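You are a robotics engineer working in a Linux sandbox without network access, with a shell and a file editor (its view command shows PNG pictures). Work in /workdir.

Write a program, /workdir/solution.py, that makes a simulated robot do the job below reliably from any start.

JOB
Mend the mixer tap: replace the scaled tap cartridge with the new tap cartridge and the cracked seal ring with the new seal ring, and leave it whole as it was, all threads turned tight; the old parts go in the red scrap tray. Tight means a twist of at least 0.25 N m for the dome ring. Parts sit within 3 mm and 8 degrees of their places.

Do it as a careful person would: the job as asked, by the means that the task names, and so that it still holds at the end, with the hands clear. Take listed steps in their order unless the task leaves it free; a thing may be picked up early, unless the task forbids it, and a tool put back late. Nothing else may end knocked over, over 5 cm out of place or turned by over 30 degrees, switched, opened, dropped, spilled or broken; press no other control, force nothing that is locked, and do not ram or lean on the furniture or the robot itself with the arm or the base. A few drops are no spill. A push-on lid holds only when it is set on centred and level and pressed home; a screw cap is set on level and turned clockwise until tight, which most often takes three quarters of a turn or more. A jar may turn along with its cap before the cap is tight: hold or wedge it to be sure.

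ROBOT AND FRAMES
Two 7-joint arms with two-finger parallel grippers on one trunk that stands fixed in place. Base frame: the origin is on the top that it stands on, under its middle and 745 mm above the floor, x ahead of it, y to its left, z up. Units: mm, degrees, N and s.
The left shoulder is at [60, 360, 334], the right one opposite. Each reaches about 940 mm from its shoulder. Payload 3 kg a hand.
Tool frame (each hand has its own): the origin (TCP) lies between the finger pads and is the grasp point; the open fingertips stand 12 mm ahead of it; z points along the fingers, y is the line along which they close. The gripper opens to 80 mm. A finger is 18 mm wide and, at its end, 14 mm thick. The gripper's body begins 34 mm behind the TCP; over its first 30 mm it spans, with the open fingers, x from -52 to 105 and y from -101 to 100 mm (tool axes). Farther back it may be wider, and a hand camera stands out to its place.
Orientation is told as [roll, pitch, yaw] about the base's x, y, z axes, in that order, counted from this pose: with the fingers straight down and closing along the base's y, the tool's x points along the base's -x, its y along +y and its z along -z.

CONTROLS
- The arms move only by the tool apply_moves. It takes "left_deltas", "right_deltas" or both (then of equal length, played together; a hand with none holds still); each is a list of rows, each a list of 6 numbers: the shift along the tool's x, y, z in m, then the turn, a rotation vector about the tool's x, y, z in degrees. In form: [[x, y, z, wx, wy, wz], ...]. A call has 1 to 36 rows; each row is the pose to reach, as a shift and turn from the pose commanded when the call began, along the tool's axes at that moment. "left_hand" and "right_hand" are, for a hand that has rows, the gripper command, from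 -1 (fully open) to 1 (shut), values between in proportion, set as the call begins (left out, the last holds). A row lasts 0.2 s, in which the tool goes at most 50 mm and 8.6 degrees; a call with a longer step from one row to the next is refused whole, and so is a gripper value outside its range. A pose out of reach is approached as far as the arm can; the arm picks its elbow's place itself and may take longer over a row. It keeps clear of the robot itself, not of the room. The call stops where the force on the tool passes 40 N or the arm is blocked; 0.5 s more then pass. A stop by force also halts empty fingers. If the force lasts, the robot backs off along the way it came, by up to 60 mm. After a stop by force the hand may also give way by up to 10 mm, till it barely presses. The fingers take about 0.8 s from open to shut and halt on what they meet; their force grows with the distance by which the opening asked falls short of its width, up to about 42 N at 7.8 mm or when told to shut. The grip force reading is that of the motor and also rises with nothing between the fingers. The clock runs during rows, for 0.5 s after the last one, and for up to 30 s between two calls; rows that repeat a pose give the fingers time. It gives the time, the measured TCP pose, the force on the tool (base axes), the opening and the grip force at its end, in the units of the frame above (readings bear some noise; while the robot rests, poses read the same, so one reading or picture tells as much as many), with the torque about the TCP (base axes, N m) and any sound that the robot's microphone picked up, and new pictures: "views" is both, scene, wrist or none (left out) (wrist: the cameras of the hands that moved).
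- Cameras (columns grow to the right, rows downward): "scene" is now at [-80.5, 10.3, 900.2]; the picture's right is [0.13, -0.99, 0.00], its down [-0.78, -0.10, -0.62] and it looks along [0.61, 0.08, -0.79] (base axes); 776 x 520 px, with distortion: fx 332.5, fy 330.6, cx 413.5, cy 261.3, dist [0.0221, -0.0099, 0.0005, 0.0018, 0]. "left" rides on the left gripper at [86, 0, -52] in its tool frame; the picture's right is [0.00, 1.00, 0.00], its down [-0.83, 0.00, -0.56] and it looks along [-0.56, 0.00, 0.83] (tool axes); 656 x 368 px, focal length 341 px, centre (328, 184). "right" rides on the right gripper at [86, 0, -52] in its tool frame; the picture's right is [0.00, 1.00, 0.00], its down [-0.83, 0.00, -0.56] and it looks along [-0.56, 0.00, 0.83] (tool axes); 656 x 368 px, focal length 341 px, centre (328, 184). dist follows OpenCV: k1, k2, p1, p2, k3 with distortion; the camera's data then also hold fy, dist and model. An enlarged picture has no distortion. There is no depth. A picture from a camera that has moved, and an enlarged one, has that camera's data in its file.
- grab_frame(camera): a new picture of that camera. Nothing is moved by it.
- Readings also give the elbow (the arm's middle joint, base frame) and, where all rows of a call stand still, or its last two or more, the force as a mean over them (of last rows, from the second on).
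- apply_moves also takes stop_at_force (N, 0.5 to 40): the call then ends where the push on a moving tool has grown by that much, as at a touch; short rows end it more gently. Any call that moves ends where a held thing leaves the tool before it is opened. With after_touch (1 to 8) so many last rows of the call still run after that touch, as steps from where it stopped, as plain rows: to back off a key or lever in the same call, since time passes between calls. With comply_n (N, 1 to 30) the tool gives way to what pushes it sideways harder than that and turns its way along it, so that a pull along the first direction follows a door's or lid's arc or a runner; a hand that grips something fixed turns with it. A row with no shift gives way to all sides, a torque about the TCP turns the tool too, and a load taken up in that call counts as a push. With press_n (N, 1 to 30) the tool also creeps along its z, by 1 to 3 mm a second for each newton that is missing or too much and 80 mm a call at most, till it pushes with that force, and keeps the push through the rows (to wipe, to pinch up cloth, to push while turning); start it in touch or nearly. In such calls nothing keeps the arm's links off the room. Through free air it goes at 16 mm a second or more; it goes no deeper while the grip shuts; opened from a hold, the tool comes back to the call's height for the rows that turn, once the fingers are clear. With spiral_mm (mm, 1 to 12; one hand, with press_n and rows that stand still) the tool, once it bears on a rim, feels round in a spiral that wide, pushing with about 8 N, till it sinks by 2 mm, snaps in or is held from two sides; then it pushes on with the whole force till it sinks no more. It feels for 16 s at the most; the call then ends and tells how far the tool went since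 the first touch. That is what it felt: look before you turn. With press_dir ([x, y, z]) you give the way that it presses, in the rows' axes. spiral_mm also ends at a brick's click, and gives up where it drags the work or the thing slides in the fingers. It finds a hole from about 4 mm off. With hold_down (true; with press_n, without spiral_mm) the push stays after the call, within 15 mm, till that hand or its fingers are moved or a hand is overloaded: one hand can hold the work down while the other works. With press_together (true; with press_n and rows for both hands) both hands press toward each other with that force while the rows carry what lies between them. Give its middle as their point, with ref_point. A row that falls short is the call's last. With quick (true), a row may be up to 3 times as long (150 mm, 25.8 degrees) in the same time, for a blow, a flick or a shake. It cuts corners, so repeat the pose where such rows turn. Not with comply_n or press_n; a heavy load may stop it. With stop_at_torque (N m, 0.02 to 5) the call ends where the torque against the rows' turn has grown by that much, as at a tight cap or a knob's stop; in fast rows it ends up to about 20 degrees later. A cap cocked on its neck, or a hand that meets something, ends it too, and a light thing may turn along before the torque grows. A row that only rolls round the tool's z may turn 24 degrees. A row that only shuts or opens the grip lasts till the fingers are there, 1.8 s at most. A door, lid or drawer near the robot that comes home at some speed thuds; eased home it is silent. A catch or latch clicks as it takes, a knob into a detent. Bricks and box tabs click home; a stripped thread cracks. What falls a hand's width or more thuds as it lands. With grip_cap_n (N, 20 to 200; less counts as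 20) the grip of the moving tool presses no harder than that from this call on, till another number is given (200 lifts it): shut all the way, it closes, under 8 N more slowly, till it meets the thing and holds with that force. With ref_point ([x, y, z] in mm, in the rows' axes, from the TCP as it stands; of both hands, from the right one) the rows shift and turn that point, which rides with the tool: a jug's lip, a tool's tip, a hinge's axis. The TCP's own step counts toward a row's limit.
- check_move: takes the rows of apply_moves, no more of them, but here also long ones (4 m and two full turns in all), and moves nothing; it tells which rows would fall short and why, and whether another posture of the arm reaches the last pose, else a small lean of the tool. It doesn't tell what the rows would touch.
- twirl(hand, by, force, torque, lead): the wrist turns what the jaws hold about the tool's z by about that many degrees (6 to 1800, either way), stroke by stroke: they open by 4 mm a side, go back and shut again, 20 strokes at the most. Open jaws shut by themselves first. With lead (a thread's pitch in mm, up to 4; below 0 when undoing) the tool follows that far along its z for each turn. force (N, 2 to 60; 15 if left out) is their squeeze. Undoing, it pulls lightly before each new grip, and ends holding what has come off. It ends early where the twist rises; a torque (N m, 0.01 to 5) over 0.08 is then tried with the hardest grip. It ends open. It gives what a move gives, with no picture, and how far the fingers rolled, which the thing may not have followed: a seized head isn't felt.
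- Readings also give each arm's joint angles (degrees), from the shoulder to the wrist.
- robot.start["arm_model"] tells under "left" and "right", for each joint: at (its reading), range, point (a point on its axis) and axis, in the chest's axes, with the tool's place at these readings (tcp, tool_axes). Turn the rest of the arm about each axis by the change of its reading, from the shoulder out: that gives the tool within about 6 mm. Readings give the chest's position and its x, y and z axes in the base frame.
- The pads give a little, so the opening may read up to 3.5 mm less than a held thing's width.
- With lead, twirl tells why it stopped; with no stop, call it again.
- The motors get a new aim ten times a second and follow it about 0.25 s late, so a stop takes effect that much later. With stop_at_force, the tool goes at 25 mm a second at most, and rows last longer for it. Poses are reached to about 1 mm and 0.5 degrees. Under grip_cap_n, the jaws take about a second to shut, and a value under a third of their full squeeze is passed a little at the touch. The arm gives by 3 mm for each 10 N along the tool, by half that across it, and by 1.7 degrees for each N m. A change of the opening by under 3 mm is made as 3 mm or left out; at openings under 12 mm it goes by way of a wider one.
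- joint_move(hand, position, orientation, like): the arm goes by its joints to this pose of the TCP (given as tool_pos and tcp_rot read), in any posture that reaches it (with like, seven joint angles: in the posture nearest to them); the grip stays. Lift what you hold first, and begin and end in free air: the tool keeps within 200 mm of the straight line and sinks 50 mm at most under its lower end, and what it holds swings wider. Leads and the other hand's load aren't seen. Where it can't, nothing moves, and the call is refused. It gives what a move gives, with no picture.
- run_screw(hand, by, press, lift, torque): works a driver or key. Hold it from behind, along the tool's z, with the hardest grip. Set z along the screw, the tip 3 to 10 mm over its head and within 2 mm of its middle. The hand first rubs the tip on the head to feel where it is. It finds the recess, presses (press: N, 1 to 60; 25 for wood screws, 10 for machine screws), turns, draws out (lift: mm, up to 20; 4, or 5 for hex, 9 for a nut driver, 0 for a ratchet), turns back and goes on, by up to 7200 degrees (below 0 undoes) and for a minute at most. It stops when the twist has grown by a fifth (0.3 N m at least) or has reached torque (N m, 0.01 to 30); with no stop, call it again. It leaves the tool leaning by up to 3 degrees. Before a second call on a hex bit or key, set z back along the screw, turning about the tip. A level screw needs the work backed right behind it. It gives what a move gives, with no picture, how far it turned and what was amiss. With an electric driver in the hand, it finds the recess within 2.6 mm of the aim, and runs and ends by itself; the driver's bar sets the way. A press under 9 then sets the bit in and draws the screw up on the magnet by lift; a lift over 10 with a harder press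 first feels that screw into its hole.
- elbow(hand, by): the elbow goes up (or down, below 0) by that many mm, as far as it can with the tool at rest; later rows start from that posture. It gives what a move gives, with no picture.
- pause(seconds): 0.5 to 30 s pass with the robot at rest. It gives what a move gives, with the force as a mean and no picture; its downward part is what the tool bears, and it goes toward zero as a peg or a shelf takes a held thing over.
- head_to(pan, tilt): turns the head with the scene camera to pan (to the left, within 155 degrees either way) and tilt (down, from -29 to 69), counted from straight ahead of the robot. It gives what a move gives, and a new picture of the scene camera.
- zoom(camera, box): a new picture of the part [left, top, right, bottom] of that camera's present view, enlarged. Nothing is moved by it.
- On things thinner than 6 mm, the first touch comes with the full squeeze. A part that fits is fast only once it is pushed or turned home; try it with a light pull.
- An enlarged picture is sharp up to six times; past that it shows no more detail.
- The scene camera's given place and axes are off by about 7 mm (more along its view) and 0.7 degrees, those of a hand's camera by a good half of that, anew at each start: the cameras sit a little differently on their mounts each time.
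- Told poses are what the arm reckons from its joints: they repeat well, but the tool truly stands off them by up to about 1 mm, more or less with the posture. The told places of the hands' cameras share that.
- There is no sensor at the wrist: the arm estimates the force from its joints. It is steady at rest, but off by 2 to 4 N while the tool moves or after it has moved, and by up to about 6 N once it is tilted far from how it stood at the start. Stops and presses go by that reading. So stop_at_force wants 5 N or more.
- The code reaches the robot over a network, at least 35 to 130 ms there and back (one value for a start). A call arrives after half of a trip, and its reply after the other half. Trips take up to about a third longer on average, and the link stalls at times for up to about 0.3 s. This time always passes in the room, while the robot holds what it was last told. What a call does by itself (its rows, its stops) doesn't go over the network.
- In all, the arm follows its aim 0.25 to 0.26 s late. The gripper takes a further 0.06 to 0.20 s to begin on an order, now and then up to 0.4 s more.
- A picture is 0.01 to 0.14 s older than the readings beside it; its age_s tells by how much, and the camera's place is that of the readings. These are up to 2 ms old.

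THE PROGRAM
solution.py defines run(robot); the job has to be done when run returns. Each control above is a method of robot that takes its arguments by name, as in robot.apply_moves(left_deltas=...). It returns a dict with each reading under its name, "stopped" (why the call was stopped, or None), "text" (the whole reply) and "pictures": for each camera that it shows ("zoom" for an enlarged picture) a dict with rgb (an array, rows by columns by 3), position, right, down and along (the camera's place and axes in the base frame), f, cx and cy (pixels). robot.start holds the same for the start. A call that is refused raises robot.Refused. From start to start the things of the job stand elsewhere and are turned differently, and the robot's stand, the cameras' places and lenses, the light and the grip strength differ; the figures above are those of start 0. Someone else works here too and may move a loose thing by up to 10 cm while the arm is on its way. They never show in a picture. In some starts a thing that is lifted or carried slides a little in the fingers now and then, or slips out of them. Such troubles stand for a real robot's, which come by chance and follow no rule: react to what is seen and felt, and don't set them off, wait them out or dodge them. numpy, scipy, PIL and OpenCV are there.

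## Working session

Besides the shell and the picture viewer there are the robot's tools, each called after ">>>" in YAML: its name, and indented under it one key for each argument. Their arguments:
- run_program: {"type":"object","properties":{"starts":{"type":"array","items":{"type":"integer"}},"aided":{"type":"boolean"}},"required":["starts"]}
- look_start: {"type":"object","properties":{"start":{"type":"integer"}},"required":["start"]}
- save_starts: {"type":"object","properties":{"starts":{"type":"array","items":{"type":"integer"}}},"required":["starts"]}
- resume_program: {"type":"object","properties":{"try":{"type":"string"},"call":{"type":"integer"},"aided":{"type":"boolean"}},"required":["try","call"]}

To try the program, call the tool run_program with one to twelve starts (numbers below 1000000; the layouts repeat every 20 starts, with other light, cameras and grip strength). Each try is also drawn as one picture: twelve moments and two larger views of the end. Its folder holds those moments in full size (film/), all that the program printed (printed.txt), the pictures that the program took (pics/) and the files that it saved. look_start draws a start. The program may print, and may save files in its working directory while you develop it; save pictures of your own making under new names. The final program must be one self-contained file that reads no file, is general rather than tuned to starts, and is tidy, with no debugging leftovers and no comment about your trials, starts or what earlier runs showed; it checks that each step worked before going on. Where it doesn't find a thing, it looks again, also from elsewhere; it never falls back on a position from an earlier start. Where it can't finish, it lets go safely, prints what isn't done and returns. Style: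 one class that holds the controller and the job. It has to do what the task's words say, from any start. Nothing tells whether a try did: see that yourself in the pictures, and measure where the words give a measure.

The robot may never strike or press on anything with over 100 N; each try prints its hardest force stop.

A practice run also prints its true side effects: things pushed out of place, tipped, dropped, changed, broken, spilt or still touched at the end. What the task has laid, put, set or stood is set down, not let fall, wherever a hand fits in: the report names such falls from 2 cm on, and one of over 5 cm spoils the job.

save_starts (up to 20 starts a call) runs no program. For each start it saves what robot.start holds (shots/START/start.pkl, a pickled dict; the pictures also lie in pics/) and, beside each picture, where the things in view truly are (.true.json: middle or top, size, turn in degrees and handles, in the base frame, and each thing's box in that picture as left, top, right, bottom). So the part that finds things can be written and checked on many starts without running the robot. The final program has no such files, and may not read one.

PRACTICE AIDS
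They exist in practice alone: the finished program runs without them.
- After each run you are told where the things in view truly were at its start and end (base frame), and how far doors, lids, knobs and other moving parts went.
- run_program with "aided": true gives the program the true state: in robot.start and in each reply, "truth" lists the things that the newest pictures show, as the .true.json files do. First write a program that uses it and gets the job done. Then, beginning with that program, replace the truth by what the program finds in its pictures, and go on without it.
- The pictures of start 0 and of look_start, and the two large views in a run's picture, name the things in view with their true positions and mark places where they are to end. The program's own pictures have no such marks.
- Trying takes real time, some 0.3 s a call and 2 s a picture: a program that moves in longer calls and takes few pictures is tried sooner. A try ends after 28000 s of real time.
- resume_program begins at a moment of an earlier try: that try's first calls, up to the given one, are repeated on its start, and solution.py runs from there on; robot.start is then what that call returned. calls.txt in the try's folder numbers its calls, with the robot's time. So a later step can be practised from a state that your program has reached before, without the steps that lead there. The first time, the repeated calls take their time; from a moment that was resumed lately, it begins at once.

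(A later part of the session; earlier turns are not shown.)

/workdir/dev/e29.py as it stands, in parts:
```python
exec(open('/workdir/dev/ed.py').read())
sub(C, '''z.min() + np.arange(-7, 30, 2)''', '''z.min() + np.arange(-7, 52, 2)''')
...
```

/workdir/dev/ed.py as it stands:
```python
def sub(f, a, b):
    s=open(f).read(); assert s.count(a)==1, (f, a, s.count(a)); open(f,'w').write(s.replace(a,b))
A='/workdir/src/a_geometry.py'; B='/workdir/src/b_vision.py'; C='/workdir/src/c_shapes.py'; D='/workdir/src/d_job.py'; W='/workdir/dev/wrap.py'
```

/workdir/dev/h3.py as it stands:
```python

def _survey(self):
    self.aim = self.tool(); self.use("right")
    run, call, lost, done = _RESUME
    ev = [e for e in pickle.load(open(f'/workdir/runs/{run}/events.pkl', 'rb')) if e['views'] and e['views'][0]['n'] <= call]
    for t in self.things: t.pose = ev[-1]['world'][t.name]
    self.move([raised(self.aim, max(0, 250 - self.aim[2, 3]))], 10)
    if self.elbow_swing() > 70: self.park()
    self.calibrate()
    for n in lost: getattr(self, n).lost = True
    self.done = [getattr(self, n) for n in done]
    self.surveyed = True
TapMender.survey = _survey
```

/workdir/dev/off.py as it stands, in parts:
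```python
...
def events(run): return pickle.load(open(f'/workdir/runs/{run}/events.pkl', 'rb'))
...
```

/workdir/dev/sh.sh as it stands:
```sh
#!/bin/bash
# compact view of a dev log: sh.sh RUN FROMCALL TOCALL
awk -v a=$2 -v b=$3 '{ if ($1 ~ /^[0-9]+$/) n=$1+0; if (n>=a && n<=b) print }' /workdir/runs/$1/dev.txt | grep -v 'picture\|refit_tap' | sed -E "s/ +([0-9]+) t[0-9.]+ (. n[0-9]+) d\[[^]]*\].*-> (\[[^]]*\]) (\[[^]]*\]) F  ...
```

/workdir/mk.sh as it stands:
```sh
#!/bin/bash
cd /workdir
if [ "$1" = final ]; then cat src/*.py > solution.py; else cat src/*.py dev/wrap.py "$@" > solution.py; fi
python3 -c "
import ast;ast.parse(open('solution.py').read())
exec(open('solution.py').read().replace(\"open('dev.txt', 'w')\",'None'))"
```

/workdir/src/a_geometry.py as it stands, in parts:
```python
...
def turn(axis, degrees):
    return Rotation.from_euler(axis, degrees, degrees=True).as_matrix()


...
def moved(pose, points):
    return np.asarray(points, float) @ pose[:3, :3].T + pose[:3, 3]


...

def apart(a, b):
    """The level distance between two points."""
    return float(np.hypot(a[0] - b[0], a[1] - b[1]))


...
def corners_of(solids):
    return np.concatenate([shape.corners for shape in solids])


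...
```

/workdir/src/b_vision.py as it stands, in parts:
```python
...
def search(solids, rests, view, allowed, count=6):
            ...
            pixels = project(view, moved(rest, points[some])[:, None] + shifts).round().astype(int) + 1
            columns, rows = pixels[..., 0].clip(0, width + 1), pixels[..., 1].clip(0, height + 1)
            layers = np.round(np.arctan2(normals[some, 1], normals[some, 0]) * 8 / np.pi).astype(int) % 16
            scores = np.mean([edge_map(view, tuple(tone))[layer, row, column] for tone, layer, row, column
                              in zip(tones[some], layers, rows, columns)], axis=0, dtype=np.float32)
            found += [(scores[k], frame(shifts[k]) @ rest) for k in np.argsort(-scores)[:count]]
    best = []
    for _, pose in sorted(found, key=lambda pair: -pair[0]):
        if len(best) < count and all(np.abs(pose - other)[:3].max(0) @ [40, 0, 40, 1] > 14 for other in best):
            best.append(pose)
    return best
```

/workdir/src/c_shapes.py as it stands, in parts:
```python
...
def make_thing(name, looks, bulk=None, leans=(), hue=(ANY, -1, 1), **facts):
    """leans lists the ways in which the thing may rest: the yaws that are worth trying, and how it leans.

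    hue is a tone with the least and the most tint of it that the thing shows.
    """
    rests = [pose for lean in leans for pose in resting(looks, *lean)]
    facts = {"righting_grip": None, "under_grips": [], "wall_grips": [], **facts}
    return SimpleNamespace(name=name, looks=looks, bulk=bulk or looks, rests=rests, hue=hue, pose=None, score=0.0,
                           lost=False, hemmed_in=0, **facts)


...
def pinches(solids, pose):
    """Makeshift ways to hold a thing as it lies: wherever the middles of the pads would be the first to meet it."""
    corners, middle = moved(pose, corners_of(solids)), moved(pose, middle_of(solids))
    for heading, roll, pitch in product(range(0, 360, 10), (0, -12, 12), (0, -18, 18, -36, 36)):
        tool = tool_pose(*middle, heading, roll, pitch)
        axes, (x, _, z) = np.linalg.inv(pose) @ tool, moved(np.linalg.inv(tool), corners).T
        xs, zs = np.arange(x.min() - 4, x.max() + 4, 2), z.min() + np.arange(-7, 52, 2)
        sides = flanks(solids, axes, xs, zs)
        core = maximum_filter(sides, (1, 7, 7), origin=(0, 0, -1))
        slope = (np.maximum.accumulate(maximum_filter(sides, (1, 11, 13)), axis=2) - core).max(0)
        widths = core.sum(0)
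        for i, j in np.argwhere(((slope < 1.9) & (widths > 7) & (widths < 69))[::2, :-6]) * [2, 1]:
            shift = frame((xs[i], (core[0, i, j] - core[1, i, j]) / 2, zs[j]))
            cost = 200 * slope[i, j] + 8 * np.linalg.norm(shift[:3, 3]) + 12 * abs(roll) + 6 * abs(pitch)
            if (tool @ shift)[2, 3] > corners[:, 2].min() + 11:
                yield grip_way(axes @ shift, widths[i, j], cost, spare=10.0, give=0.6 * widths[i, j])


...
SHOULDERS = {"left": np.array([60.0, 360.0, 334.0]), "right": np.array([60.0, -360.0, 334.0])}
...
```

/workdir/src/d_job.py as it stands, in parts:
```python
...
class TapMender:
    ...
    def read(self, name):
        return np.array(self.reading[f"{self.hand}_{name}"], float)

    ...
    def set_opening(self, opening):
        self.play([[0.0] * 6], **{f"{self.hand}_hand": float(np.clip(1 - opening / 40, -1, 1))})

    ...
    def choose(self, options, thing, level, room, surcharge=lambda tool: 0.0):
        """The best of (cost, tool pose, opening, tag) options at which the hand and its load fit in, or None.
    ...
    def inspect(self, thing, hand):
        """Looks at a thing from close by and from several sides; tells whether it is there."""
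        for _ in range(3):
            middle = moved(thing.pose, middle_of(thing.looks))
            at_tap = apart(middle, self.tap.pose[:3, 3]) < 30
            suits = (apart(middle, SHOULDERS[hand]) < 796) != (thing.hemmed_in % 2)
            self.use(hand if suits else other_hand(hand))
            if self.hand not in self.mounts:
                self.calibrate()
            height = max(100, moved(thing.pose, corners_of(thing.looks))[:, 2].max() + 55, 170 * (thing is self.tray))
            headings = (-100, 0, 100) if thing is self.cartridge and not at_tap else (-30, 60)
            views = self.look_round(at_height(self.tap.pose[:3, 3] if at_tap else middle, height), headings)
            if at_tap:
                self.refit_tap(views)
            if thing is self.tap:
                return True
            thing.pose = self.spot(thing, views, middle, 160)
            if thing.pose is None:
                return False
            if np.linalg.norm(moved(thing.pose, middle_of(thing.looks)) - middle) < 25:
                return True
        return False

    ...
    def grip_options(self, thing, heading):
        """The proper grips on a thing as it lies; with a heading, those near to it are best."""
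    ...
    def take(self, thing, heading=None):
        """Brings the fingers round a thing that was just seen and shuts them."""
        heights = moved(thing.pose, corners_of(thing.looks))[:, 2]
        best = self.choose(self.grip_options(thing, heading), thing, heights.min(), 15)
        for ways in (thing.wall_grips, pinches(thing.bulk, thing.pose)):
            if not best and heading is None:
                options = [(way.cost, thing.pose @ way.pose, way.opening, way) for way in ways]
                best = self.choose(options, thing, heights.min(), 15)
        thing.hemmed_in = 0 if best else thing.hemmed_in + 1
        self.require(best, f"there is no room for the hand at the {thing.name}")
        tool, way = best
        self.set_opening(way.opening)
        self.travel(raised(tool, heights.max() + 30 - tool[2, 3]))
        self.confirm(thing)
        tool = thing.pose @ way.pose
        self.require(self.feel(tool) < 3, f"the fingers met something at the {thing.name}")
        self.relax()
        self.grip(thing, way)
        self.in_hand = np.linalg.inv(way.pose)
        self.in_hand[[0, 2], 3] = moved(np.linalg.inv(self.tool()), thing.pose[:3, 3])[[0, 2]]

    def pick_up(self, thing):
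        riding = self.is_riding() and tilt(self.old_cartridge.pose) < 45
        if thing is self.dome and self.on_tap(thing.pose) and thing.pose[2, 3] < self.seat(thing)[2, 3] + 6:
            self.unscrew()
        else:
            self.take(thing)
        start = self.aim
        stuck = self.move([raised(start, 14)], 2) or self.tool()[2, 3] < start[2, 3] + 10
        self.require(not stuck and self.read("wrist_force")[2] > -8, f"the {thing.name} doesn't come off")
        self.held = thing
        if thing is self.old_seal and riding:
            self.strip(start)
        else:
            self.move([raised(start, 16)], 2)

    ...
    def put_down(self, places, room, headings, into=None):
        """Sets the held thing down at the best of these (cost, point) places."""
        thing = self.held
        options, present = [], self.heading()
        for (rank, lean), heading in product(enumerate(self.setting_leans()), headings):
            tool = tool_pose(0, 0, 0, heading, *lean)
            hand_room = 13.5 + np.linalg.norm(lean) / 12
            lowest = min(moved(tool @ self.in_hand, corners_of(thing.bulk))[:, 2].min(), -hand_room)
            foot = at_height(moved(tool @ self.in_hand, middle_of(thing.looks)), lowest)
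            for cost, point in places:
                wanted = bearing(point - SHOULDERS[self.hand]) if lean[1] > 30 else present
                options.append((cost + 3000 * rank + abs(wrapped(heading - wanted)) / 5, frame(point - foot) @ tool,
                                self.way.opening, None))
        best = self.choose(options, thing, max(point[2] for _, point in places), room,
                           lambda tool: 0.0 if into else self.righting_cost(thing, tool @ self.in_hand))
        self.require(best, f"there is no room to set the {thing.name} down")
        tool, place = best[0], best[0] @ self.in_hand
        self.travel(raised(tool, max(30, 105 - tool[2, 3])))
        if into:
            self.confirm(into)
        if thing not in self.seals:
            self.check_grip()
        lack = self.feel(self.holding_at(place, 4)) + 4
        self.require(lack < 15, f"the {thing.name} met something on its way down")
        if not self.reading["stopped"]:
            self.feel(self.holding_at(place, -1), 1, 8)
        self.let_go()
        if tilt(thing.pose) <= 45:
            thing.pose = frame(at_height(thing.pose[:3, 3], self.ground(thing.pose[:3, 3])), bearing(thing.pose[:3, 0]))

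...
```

```bash
cd /workdir; cat > dev/t23.py <<'EOF'
exec(open('/workdir/dev/off.py').read())
import sys
for run in sys.argv[1:]:
    last=None
    for e in events(run):
        t=e['truth'].get('scrap tray')
        if t and e['views']:
            now=(tuple(t['centre']),t['yaw'])
            if now!=last: print(run,e['views'][0]['n'],e['kind'],e['name'],now, 'prev at', prev if last else None)
            last=now; prev=e['views'][-1]['n']
EOF
cd dev; python3 t23.py 075_start46 075_start67 075_start63 075_start52 070_start9
```

```text
075_start46 4 spot leaflet ((603.0, 90.0, 25.0), 45.0) prev at None
075_start46 147 spot old seal ring ((605.0, 89.0, 25.0), 44.0) prev at 141
075_start67 4 spot leaflet ((593.0, 69.0, 25.0), -134.0) prev at None
075_start67 83 grip dome ring ((592.0, 69.0, 25.0), -134.0) prev at 47
075_start67 144 spot old seal ring ((595.0, 68.0, 25.0), -136.0) prev at 138
075_start63 4 spot leaflet ((672.0, 130.0, 25.0), -129.0) prev at None
075_start63 163 spot old seal ring ((672.0, 130.0, 25.0), -130.0) prev at 157
075_start52 4 spot leaflet ((674.0, 90.0, 25.0), 45.0) prev at None
075_start52 162 spot old seal ring ((674.0, 89.0, 25.0), 45.0) prev at 139
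070_start9 4 spot leaflet ((568.0, 125.0, 25.0), 45.0) prev at None
070_start9 172 spot old seal ring ((571.0, 124.0, 25.0), 43.0) prev at 166
070_start9 257 spot new cartridge ((570.0, 125.0, 25.0), 43.0) prev at 246
070_start9 279 spot new cartridge ((570.0, 124.0, 25.0), 43.0) prev at 268
070_start9 300 spot new cartridge ((571.0, 125.0, 25.0), 43.0) prev at 290
070_start9 352 spot new cartridge ((573.0, 125.0, 25.0), 43.0) prev at 341
```

```bash
cd /workdir; dev/sh.sh 075_start46 139 147 200; dev/sh.sh 075_start67 136 144 200
```

```text
139 r n17 [576.5, 62.3, 102.2] [0.2, 0.1, 120.2] F[-0.3, -0.1, 1.0] w 17.9 J [6, 46, 38, 98, -35, 50, -60]   
# put_down scrap tray (call 139 t224.4)
  choose [0.2s] ([630.6, 118.0, 29.8, 225.2, 0.0, 0.0], None)
140 r n18 [630.4, 118.5, 104.9] [0.2, 0.3, -134.5] F[1.2, -0.8, 3.0] w 17.9 J [8, 64, 50, 73, -50, 65, -164]   
  confirm [0.0s] scrap tray p [603.3, 90.4, 12.3] yaw 45.2 tilt 0.0 | err [0.3, 0.4, -0.2] true yaw 45.0 tilt 0 like 0.60
142 r n15 [630.3, 117.8, 33.3] [-0.3, 0.0, -134.6] F[0.4, -1.6, 1.8] w 17.9 J [10, 70, 46, 70, -51, 60, -164]   
143 r n5 [630.4, 118.0, 29.0] [-0.3, 0.1, -134.6] F[0.4, 0.2, 2.8] w 17.9 J [10, 71, 46, 70, -52, 60, -164]   
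144 r n1 [630.4, 118.0, 29.0] [-0.2, 0.1, -135.1] F[0.4, -0.1, 2.9] w 49.9 J [10, 71, 46, 70, -51, 60, -164]   
145 r n14 [629.9, 118.7, 99.8] [-0.1, 0.0, 144.8] F[0.3, -1.8, 2.4] w 49.9 J [13, 60, 40, 73, -39, 61, -87]   
146 r n1 [629.9, 118.7, 99.8] [-0.1, 0.0, 144.9] F[-0.2, -1.8, 2.4] w 80.0 J [13, 60, 40, 73, -39, 61, -87]   
136 r n17 [566.3, 40.6, 102.7] [-0.1, 0.0, 136.8] F[-1.5, 0.1, -1.4] w 17.2 J [18, 36, 21, 105, -19, 42, -87]   
# put_down scrap tray (call 136 t233.1)
  choose [0.2s] ([619.5, 96.4, 29.7, 226.0, 0.0, 0.0], None)
137 r n16 [619.5, 96.8, 105.1] [0.0, -0.2, -133.7] F[-0.8, -0.2, 0.7] w 17.2 J [14, 53, 34, 81, -33, 56, -171]   
  confirm [0.0s] scrap tray p [592.7, 68.9, 12.2] yaw 46.0 tilt 0.0 | err [0.7, -0.1, -0.3] true yaw -134.0 tilt 0 like 0.75
139 r n15 [618.9, 96.5, 33.4] [0.0, -0.3, -133.6] F[0.8, 1.0, 0.2] w 17.2 J [16, 60, 31, 79, -35, 51, -170]   
140 r n5 [619.2, 96.4, 29.2] [0.0, -0.2, -134.2] F[-0.1, -0.1, 1.1] w 17.2 J [16, 60, 31, 79, -35, 51, -169]   
141 r n1 [619.1, 96.8, 28.7] [0.0, -0.2, -134.1] F[-0.2, 0.8, 0.7] w 50.0 J [16, 60, 31, 79, -35, 51, -169]   
142 r n14 [620.0, 96.6, 100.3] [-0.3, -0.2, 143.9] F[-0.8, 0.3, -0.7] w 50.0 J [23, 49, 21, 83, -20, 52, -94]   
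143 r n1 [620.0, 96.6, 100.3] [-0.3, -0.2, 144.5] F[-0.9, 0.2, -0.1] w 80.0 J [23, 49, 21, 83, -20, 52, -95]   
```

```bash
cd /workdir; cat > dev/_e.py <<'EOF'
exec(open('/workdir/dev/ed.py').read())
sub(C, "np.arange(-7, 52, 2)", "np.arange(-7, 42, 2)")
EOF
python3 dev/_e.py; cat > solution.py <<'EOF'
import numpy as np
def run(robot):
    def tray(tag):
        o = robot.grab_frame(camera='right'); o2 = robot.grab_frame(camera='scene')
        print(tag, [(t['centre'], t['yaw']) for oo in (o, o2) for t in oo['truth'] if t['name'] == 'scrap tray'][:1])
    tray('before')
    o = robot.apply_moves(right_deltas=[[0]*6], right_hand=-0.25); print(o['right_tool_pos'])
    tray('opened')
    o = robot.apply_moves(right_deltas=[[0,0,-0.006*k,0,0,0] for k in range(1,6)]); print(o['right_tool_pos'])
    tray('risen slowly')
    o = robot.apply_moves(right_deltas=[[0,0,-0.02*k,0,0,0] for k in range(1,3)]); print(o['right_tool_pos'])
    tray('risen')
EOF
```

```text
(no output)
```

>>> resume_program:
  try: "075_start46"
  call: 143
  aided: true

```text
start 46: the program ran to its end; ended at 238 s after 11 calls; force stops 0; side effects: none; picture: runs/076_start46/film.png
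truly, at the start (base frame, mm): tap cartridge middle [382.0, 113.0, 46.0], turned -174.0 degrees; seal ring middle [541.0, 202.0, 23.0], turned 45.0 degrees; dome ring middle [431.0, 21.0, 98.0], turned 45.0 degrees; tap lever middle [454.0, -2.0, 131.0], turned 45.0 degrees; red scrap tray top [603.0, 90.0, 16.0], turned 45.0 degrees; mixer tap leaflet middle [232.0, 204.0, 133.0], turned 39.0 degrees; scrap tray middle [603.0, 90.0, 25.0], turned 45.0 degrees; tap body middle [450.0, 2.0, 54.0], turned 45.0 degrees
truly, at the end (base frame, mm): tap cartridge middle [382.0, 113.0, 46.0], turned -174.0 degrees; seal ring middle [541.0, 202.0, 23.0], turned 45.0 degrees; dome ring middle [289.0, -7.0, 24.0], turned 105.0 degrees; tap lever middle [340.0, -124.0, 28.0], turned 15.0 degrees; scaled tap cartridge middle [578.0, 61.0, 50.0], turned 45.0 degrees; cracked seal ring middle [631.0, 117.0, 19.0], turned 150.0 degrees; red scrap tray top [605.0, 89.0, 16.0], turned 44.0 degrees; scrap tray middle [605.0, 89.0, 25.0], turned 44.0 degrees; tap body middle [450.0, 3.0, 54.0], turned 45.0 degrees; mixer tap board middle [442.0, 11.0, 11.0], turned 45.0 degrees; mixer tap leaflet middle [232.0, 204.0, 133.0], turned 39.0 degrees; blue pyjama top middle [350.0, 582.0, 39.0], its own corners (two of the hem, then the upper outer ends) [[538.0, 566.0, 2.0], [334.0, 769.0, 2.0], [316.0, 647.0, 47.0], [410.0, 546.0, 47.0]], the middle of its top edge [420.0, 654.0, 47.0], 43% lying open
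before [([603.0, 90.0, 24.0], 45.0)]
[630.6, 118.0, 28.9]
opened [([605.0, 89.0, 24.0], 44.0)]
[630.4, 118.1, 59.2]
risen slowly [([605.0, 89.0, 25.0], 44.0)]
[630.5, 118.4, 99.1]
risen [([605.0, 89.0, 25.0], 44.0)]
```

```bash
cd /workdir; cat > solution.py <<'EOF'
import numpy as np
def run(robot):
    def tray(tag):
        o = robot.grab_frame(camera='right'); o2 = robot.grab_frame(camera='scene')
        print(tag, [(t['centre'], t['yaw']) for oo in (o, o2) for t in oo['truth'] if t['name'] == 'scrap tray'][:1])
    for w in (26, 34, 40, 44, 47, 50, 54):
        o = robot.apply_moves(right_deltas=[[0]*6], right_hand=1 - w / 40)
        tray(f"opened {o['right_grip_width']}")
EOF
```

```text
(no output)
```

>>> resume_program:
  try: "075_start46"
  call: 143
  aided: true

```text
start 46: the program ran to its end; ended at 243 s after 21 calls; force stops 0; side effects: mixer scrap is still touched; picture: runs/077_start46/film.png
truly, at the start (base frame, mm): tap cartridge middle [382.0, 113.0, 46.0], turned -174.0 degrees; seal ring middle [541.0, 202.0, 23.0], turned 45.0 degrees; dome ring middle [431.0, 21.0, 98.0], turned 45.0 degrees; tap lever middle [454.0, -2.0, 131.0], turned 45.0 degrees; red scrap tray top [603.0, 90.0, 16.0], turned 45.0 degrees; mixer tap leaflet middle [232.0, 204.0, 133.0], turned 39.0 degrees; scrap tray middle [603.0, 90.0, 25.0], turned 45.0 degrees; tap body middle [450.0, 2.0, 54.0], turned 45.0 degrees
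truly, at the end (base frame, mm): tap cartridge middle [382.0, 113.0, 46.0], turned -174.0 degrees; seal ring middle [541.0, 202.0, 23.0], turned 45.0 degrees; dome ring middle [289.0, -7.0, 24.0], turned 105.0 degrees; tap lever middle [340.0, -124.0, 28.0], turned 15.0 degrees; scaled tap cartridge middle [578.0, 61.0, 50.0], turned 45.0 degrees; cracked seal ring middle [631.0, 117.0, 19.0], turned 149.0 degrees; red scrap tray top [605.0, 89.0, 16.0], turned 44.0 degrees; scrap tray middle [605.0, 89.0, 24.0], turned 44.0 degrees; mixer tap board middle [442.0, 11.0, 11.0], turned 45.0 degrees; tap body middle [450.0, 3.0, 54.0], turned 45.0 degrees; mixer tap leaflet middle [232.0, 204.0, 133.0], turned 39.0 degrees; blue pyjama top middle [350.0, 582.0, 39.0], its own corners (two of the hem, then the upper outer ends) [[538.0, 566.0, 2.0], [334.0, 769.0, 2.0], [316.0, 647.0, 47.0], [410.0, 546.0, 47.0]], the middle of its top edge [420.0, 654.0, 47.0], 43% lying open
opened 26.9 [([604.0, 90.0, 24.0], 45.0)]
opened 34.2 [([604.0, 89.0, 25.0], 45.0)]
opened 40.0 [([604.0, 89.0, 24.0], 44.0)]
opened 44.2 [([604.0, 89.0, 24.0], 44.0)]
opened 47.0 [([605.0, 89.0, 24.0], 44.0)]
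opened 50.2 [([605.0, 89.0, 24.0], 44.0)]
opened 54.1 [([605.0, 89.0, 24.0], 44.0)]
```

```bash
cd /workdir; cat > dev/_e.py <<'EOF'
exec(open('/workdir/dev/ed.py').read())
sub(D, "hand_room = 13.5 + ", "hand_room = 15 + ")
sub(D, "suits = (apart(middle, SHOULDERS[hand]) < 796) != (thing.hemmed_in % 2)", "suits = (335 < apart(middle, SHOULDERS[hand]) < 796) != (thing.hemmed_in % 2)")
sub(A, '''def apart(a, b):''', '''def alike(one, other):
    """Tells whether two poses differ by no more than a finger's width or a slight turn."""
    return np.abs(one - other)[:3].max(0) @ [40, 0, 40, 1] <= 14


def apart(a, b):''')
sub(B, "all(np.abs(pose - other)[:3].max(0) @ [40, 0, 40, 1] > 14 for other in best)", "not any(alike(pose, other) for other in best)")
sub(C, "lost=False, hemmed_in=0, **facts)", "lost=False, hemmed_in=0, tried=[], **facts)")
sub(D, '''        """Brings the fingers round a thing that was just seen and shuts them."""
        heights = moved(thing.pose, corners_of(thing.looks))[:, 2]
        best = self.choose(self.grip_options(thing, heading), thing, heights.min(), 15)
''', '''        """Brings the fingers round a thing that was just seen and shuts them; shuns grips that have failed."""
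        def failures(tool):
            return 700.0 * sum(alike(tool, tried) for tried in thing.tried)

        heights = moved(thing.pose, corners_of(thing.looks))[:, 2]
        best = self.choose(self.grip_options(thing, heading), thing, heights.min(), 15, failures)
''')
sub(D, "                best = self.choose(options, thing, heights.min(), 15)", "                best = self.choose(options, thing, heights.min(), 15, failures)")
sub(D, '''        tool, way = best
        self.set_opening(way.opening)
''', '''        tool, way = best
        thing.tried.append(tool)
        self.set_opening(way.opening)
''')
sub(D, '''        self.held = thing
        if thing is self.old_seal and riding:''', '''        self.held, thing.tried = thing, []
        if thing is self.old_seal and riding:''')
EOF
python3 dev/_e.py; awk 'length>120' src/*.py; cat > dev/opt.py <<'EOF'

_RESUME = ('075_start67',193,[],['old_seal','old_cartridge'])
EOF
./mk.sh dev/h3.py dev/opt.py; grep -n "def inspect" -A24 src/d_job.py | head -14
```

```text
324:    def inspect(self, thing, hand):
325-        """Looks at a thing from close by and from several sides; tells whether it is there."""
326-        for _ in range(3):
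327-            middle = moved(thing.pose, middle_of(thing.looks))
328-            at_tap = apart(middle, self.tap.pose[:3, 3]) < 30
329-            suits = (335 < apart(middle, SHOULDERS[hand]) < 796) != (thing.hemmed_in % 2)
330-            self.use(hand if suits else other_hand(hand))
331-            if self.hand not in self.mounts:
332-                self.calibrate()
333-            height = max(100, moved(thing.pose, corners_of(thing.looks))[:, 2].max() + 55, 170 * (thing is self.tray))
334-            headings = (-100, 0, 100) if thing is self.cartridge and not at_tap else (-30, 60)
335-            views = self.look_round(at_height(self.tap.pose[:3, 3] if at_tap else middle, height), headings)
336-            if at_tap:
337-                self.refit_tap(views)
```

>>> resume_program:
  try: "075_start67"
  call: 193
  aided: true

```text
start 67: the program ran to its end; ended at 733 s after 243 calls; force stops 1, the hardest at 40 N; side effects: none; picture: runs/078_start67/film.png
truly, at the start (base frame, mm): tap cartridge middle [590.0, 318.0, 18.0], turned -42.0 degrees; seal ring middle [541.0, 202.0, 23.0], turned 45.0 degrees; dome ring middle [431.0, 21.0, 98.0], turned 45.0 degrees; tap lever middle [454.0, -2.0, 131.0], turned 45.0 degrees; red scrap tray top [593.0, 69.0, 16.0], turned -134.0 degrees; tap body middle [450.0, 2.0, 54.0], turned 45.0 degrees; mixer tap board middle [442.0, 11.0, 11.0], turned 45.0 degrees; scrap tray middle [593.0, 69.0, 25.0], turned -134.0 degrees; mixer tap leaflet middle [240.0, 217.0, 133.0], turned 53.0 degrees; blue pyjama top middle [350.0, 582.0, 39.0], its own corners (two of the hem, then the upper outer ends) [[538.0, 566.0, 2.0], [334.0, 769.0, 2.0], [316.0, 647.0, 47.0], [410.0, 546.0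, 47.0]], the middle of its top edge [420.0, 654.0, 47.0], 43% lying open
truly, at the end (base frame, mm): tap cartridge middle [432.0, 20.0, 98.0], turned 46.0 degrees; dome ring middle [431.0, 21.0, 98.0], turned -111.0 degrees; tap lever middle [454.0, -2.0, 131.0], turned 46.0 degrees; scaled tap cartridge middle [569.0, 40.0, 50.0], turned 45.0 degrees; cracked seal ring middle [622.0, 96.0, 19.0], turned 134.0 degrees; red scrap tray top [595.0, 68.0, 16.0], turned -136.0 degrees; blue pyjama top middle [350.0, 582.0, 39.0], its own corners (two of the hem, then the upper outer ends) [[538.0, 566.0, 2.0], [334.0, 769.0, 2.0], [316.0, 647.0, 47.0], [410.0, 546.0, 47.0]], the middle of its top edge [420.0, 654.0, 47.0], 43% lying open
The tap is mended.
```

```bash
cd /workdir; grep -v '^    ' runs/078_start67/dev.txt | cut -c1-170 | grep -v refit_tap | head -40; grep -A14 '# insert' runs/078_start67/dev.txt | tail -16 | cut -c1-330 | sed -E 's/ J \[.*E [0-9]+//'; grep -B1 -A3 'snap' runs/078_start67/dev.txt | cut -c1-330 | sed -E 's/ J \[.*E [0-9]+//'
```

```text
  calibrate [1.3s] p [431.2, 20.5, 0.0] yaw 45.2 tilt 0.0 | err [1.2, -0.3, -0.0] true yaw 45.0 tilt 0 like 0.66 mount [5.3, -0.7, -2.2]
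# refit new cartridge (call 18 t353.9)
# fit_cartridge (call 18 t353.9)
  spot [4.6s] new cartridge: p [269.6, -33.4, 12.1] yaw 34.5 tilt 0.0 | err [0.4, -0.7, 0.1] true yaw 34.0 tilt 0 like [0.82, 0.87, 0.82] tint 0.10
  spot [13.1s] new cartridge: p [252.6, -109.4, 12.3] yaw 49.0 tilt 0.0 | err [0.7, -0.3, 0.3] true yaw 46.0 tilt 0 like [0.0, 0.61, 0.69] tint -0.03
  calibrate [1.3s] p [430.6, 20.4, 0.0] yaw 45.3 tilt 0.0 | err [0.5, -0.4, -0.0] true yaw 45.0 tilt 0 like 0.64 mount [-1.3, -0.1, 0.7]
  spot [1.2s] new cartridge: p [252.5, -108.7, 11.9] yaw 46.3 tilt 0.0 | err [0.6, 0.3, -0.1] true yaw 46.0 tilt 0 like [0.75, 0.77, 0.77] tint 0.06
# pick_up new cartridge (call 59 t437.3)
  choose [0.0s] ([252.5, -108.7, 75.4, -223.7, 0.0, 0.0], (0, 21))
  confirm [0.0s] new cartridge p [252.1, -108.7, 11.9] yaw 46.4 tilt 0.0 | err [0.2, 0.3, -0.1] true yaw 46.0 tilt 0 like 0.72
# put_down (call 66 t447.1)
  choose [0.0s] ([268.9, -29.7, 75.4, -225.0, 0.0, 0.0], None)
  check_grip [0.2s] new cartridge: True diff [0.3, -0.0, 0.0] rot [-0.0, -0.3, -0.2] like 0.78 p [269.0, -29.0, 41.9] yaw 45.4 tilt 0.2 | err [0.2, 0.8, -1.1] true yaw 45
  spot [1.1s] new cartridge: p [267.8, -30.5, 11.8] yaw 44.3 tilt 0.0 | err [-0.2, -0.5, -0.2] true yaw 45.0 tilt 0 like [0.78, 0.86, 0.84] tint 0.09
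# pick_up new cartridge (call 81 t477.2)
  choose [0.0s] ([267.8, -30.5, 75.3, 134.3, 0.0, 0.0], (0, 21))
  confirm [0.0s] new cartridge p [267.8, -30.5, 11.8] yaw 44.4 tilt 0.0 | err [-0.1, -0.6, -0.2] true yaw 45.0 tilt 0 like 0.84
# insert (call 89 t491.4)
  check_grip [0.2s] new cartridge: True diff [0.2, 0.3, -0.0] rot [0.5, -0.2, 0.1] like 0.82 p [430.7, 20.3, 105.6] yaw 45.4 tilt 0.6 | err [-0.3, -1.1, -0.4] true yaw 46
  spot [0.1s] new cartridge: p [430.3, 21.2, 63.7] yaw 44.7 tilt 0.0 | err [-0.6, -0.9, -0.3] true yaw 46.0 tilt 0 like [0.73, 0.74] tint -0.03
# refit new seal ring (call 99 t504.6)
# fit_seal (call 99 t504.6)
  spot [0.1s] new cartridge: p [430.3, 20.8, 64.1] yaw 45.9 tilt 0.0 | err [-0.6, -1.2, 0.1] true yaw 46.0 tilt 0 like [0.76, 0.68] tint -0.03
  spot [0.1s] new seal ring: p [541.0, 200.8, 20.5] yaw 0.0 tilt 0.0 | err [-0.0, -0.2, 0.5] true yaw 45.0 tilt 0 like [0.71, 0.69] tint 0.13
# pick_up new seal ring (call 107 t514.9)
  choose [0.1s] ([533.9, 188.6, 35.0, 150.0, 0.0, 0.0], (0, 14))
  confirm [0.0s] new seal ring p [540.9, 200.6, 20.5] yaw 0.0 tilt 0.0 | err [-0.1, -0.4, 0.5] true yaw 45.0 tilt 0 like 0.77
# put_down (call 114 t526.2)
  choose [0.2s] ([282.3, -20.2, 27.0, 150.0, 0.0, 0.0], None)
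  spot [0.1s] new seal ring: p [288.8, -7.3, 12.0] yaw -0.0 tilt 0.0 | err [-0.2, -0.3, -0.0] true yaw 46.0 tilt 0 like [0.81, 0.82] tint 0.13
# pick_up new seal ring (call 123 t544.0)
  choose [0.1s] ([288.8, -7.3, 23.7, 150.0, 0.0, 0.0], (150, 50))
  confirm [0.0s] new seal ring p [288.7, -7.5, 12.0] yaw -0.0 tilt 0.0 | err [-0.3, -0.5, -0.0] true yaw 46.0 tilt 0 like 0.79
  check_grip [0.2s] new seal ring: True diff [0.1, 0.4, 0.0] rot [0.0, -0.2, 0.1] like 0.23 p [430.6, 20.3, 144.3] yaw -15.1 tilt 0.3 | err [-0.4, -0.7, 0.3] true yaw 31.
# insert (call 134 t562.6)
  check_grip [0.2s] new seal ring: True diff [0.4, 0.1, 0.0] rot [-0.0, -0.3, 0.0] like 0.69 p [430.4, 19.9, 120.0] yaw -14.6 tilt 0.4 | err [0.4, -1.1, 0.0] true yaw 31.
  spot [0.1s] new seal ring: p [430.1, 21.3, 96.1] yaw -15.1 tilt 0.0 | err [0.1, -0.7, 0.1] true yaw 31.0 tilt 0 like [0.68, 0.69] tint 0.12
# refit dome ring (call 144 t574.7)
# fit_dome (call 144 t574.7)
  spot [0.1s] new seal ring: p [430.1, 21.1, 96.2] yaw -15.0 tilt 0.0 | err [0.1, -0.9, 0.2] true yaw 31.0 tilt 0 like [0.7, 0.68] tint 0.13
--
# insert (call 219 t696.8)
    220 t697.9 r n3 d[0.2, -0.2, 6.0, -0.1, -0.0, 0.0]  -> [430.5, 20.8, 155.7] [-0.2, 0.0, 135.0] F [0.1, 0.2, -0.8] T -0.33 w 44.0 g 40.9   
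    221 picture
  check_grip [0.3s] lever: True diff [-0.9, 0.0, 0.3] rot [0.9, -0.1, -0.7] like 0.51 p [429.6, 21.7, 141.3] yaw 45.7 tilt 1.1 | err [-0.2, -0.3, 0.3] true yaw 46.0 tilt 0
    222 t699.0 r n1 d[0.9, -0.2, -0.1, -1.0, 0.1, 0.7]  -> [431.2, 20.2, 155.8] [0.9, 0.1, 134.5] F [0.7, 0.9, -1.0] T -0.27 w 44.0 g 41.2   
    223 t702.2 r n13 d[-0.0, -0.4, 28.1, 0.0, -0.0, 0.0] {'stop_at_force': 22} -> [431.2, 20.9, 129.8] [0.7, 0.1, 134.5] F [0.6, -0.7, 3.9] T -0.1 w 44.0 g 41.0   
    224 t706.5 r n23 d[-0.0, -0.2, 15.6, 0.0, -0.0, 0.0] {'stop_at_force': 34} -> [431.5, 20.5, 127.8] [0.4, 0.3, 134.9] F [0.1, -0.2, -1.3] T -0.14 w 44.4 g 40.6 HEARD snap STOP stopped in row 20 (right hand): the force on the tool passed its limit at 40 N (the readings are from after th 
    225 t707.5 r n1 d[0.0, 0.0, 0.0, 0.0, 0.0, 0.0] {'right_hand': -0.43999999999999995} -> [431.5, 20.6, 127.7] [0.4, 0.3, 134.9] F [0.0, 0.5, -1.5] T -0.17 w 57.6 g 0.0   
    226 t709.0 r n5 d[-0.1, 1.0, -71.7, 0.4, -0.2, -15.8]  -> [430.6, 20.5, 199.4] [0.3, 0.2, 151.0] F [-0.5, -0.1, 0.2] T -0.38 w 57.6 g 0.2   
    227 t710.0 r n1 d[0.0, 0.0, 0.0, 0.0, 0.0, 0.0] {'right_hand': -1.0} -> [430.5, 20.6, 199.1] [0.1, 0.0, 150.6] F [-0.4, -0.2, 0.4] T -0.41 w 80.0 g 0.1   
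    228 picture
    229 t713.3 r n13 d[0.1, -0.0, -0.2, 0.0, -0.1, 90.0]  -> [430.9, 20.6, 200.2] [0.1, 0.1, 60.4] F [-0.1, 0.2, 0.0] T -0.26 w 80.0 g 0.1   
    230 picture
  refit_tap [0.1s] p [430.7, 20.5, 0.0] yaw 45.3 tilt 0.0 | err [0.7, -0.3, -0.0] true yaw 45.0 tilt 0 like 0.53
  spot [0.1s] lever: p [430.5, 20.5, 114.7] yaw 46.3 tilt 0.0 | err [0.0, -0.1, -0.3] true yaw 46.0 tilt 0 like [0.69, 0.75]
    223 t702.2 r n13 d[-0.0, -0.4, 28.1, 0.0, -0.0, 0.0] {'stop_at_force': 22} -> [431.2, 20.9, 129.8] [0.7, 0.1, 134.5] F [0.6, -0.7, 3.9] T -0.1 w 44.0 g 41.0   
    224 t706.5 r n23 d[-0.0, -0.2, 15.6, 0.0, -0.0, 0.0] {'stop_at_force': 34} -> [431.5, 20.5, 127.8] [0.4, 0.3, 134.9] F [0.1, -0.2, -1.3] T -0.14 w 44.4 g 40.6 HEARD snap STOP stopped in row 20 (right hand): the force on the tool passed its limit at 40 N (the readings are from after th 
    225 t707.5 r n1 d[0.0, 0.0, 0.0, 0.0, 0.0, 0.0] {'right_hand': -0.43999999999999995} -> [431.5, 20.6, 127.7] [0.4, 0.3, 134.9] F [0.0, 0.5, -1.5] T -0.17 w 57.6 g 0.0   
    226 t709.0 r n5 d[-0.1, 1.0, -71.7, 0.4, -0.2, -15.8]  -> [430.6, 20.5, 199.4] [0.3, 0.2, 151.0] F [-0.5, -0.1, 0.2] T -0.38 w 57.6 g 0.2   
    227 t710.0 r n1 d[0.0, 0.0, 0.0, 0.0, 0.0, 0.0] {'right_hand': -1.0} -> [430.5, 20.6, 199.1] [0.1, 0.0, 150.6] F [-0.4, -0.2, 0.4] T -0.41 w 80.0 g 0.1   
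```

```bash
cd /workdir; ./mk.sh
```

```text
(no output)
```

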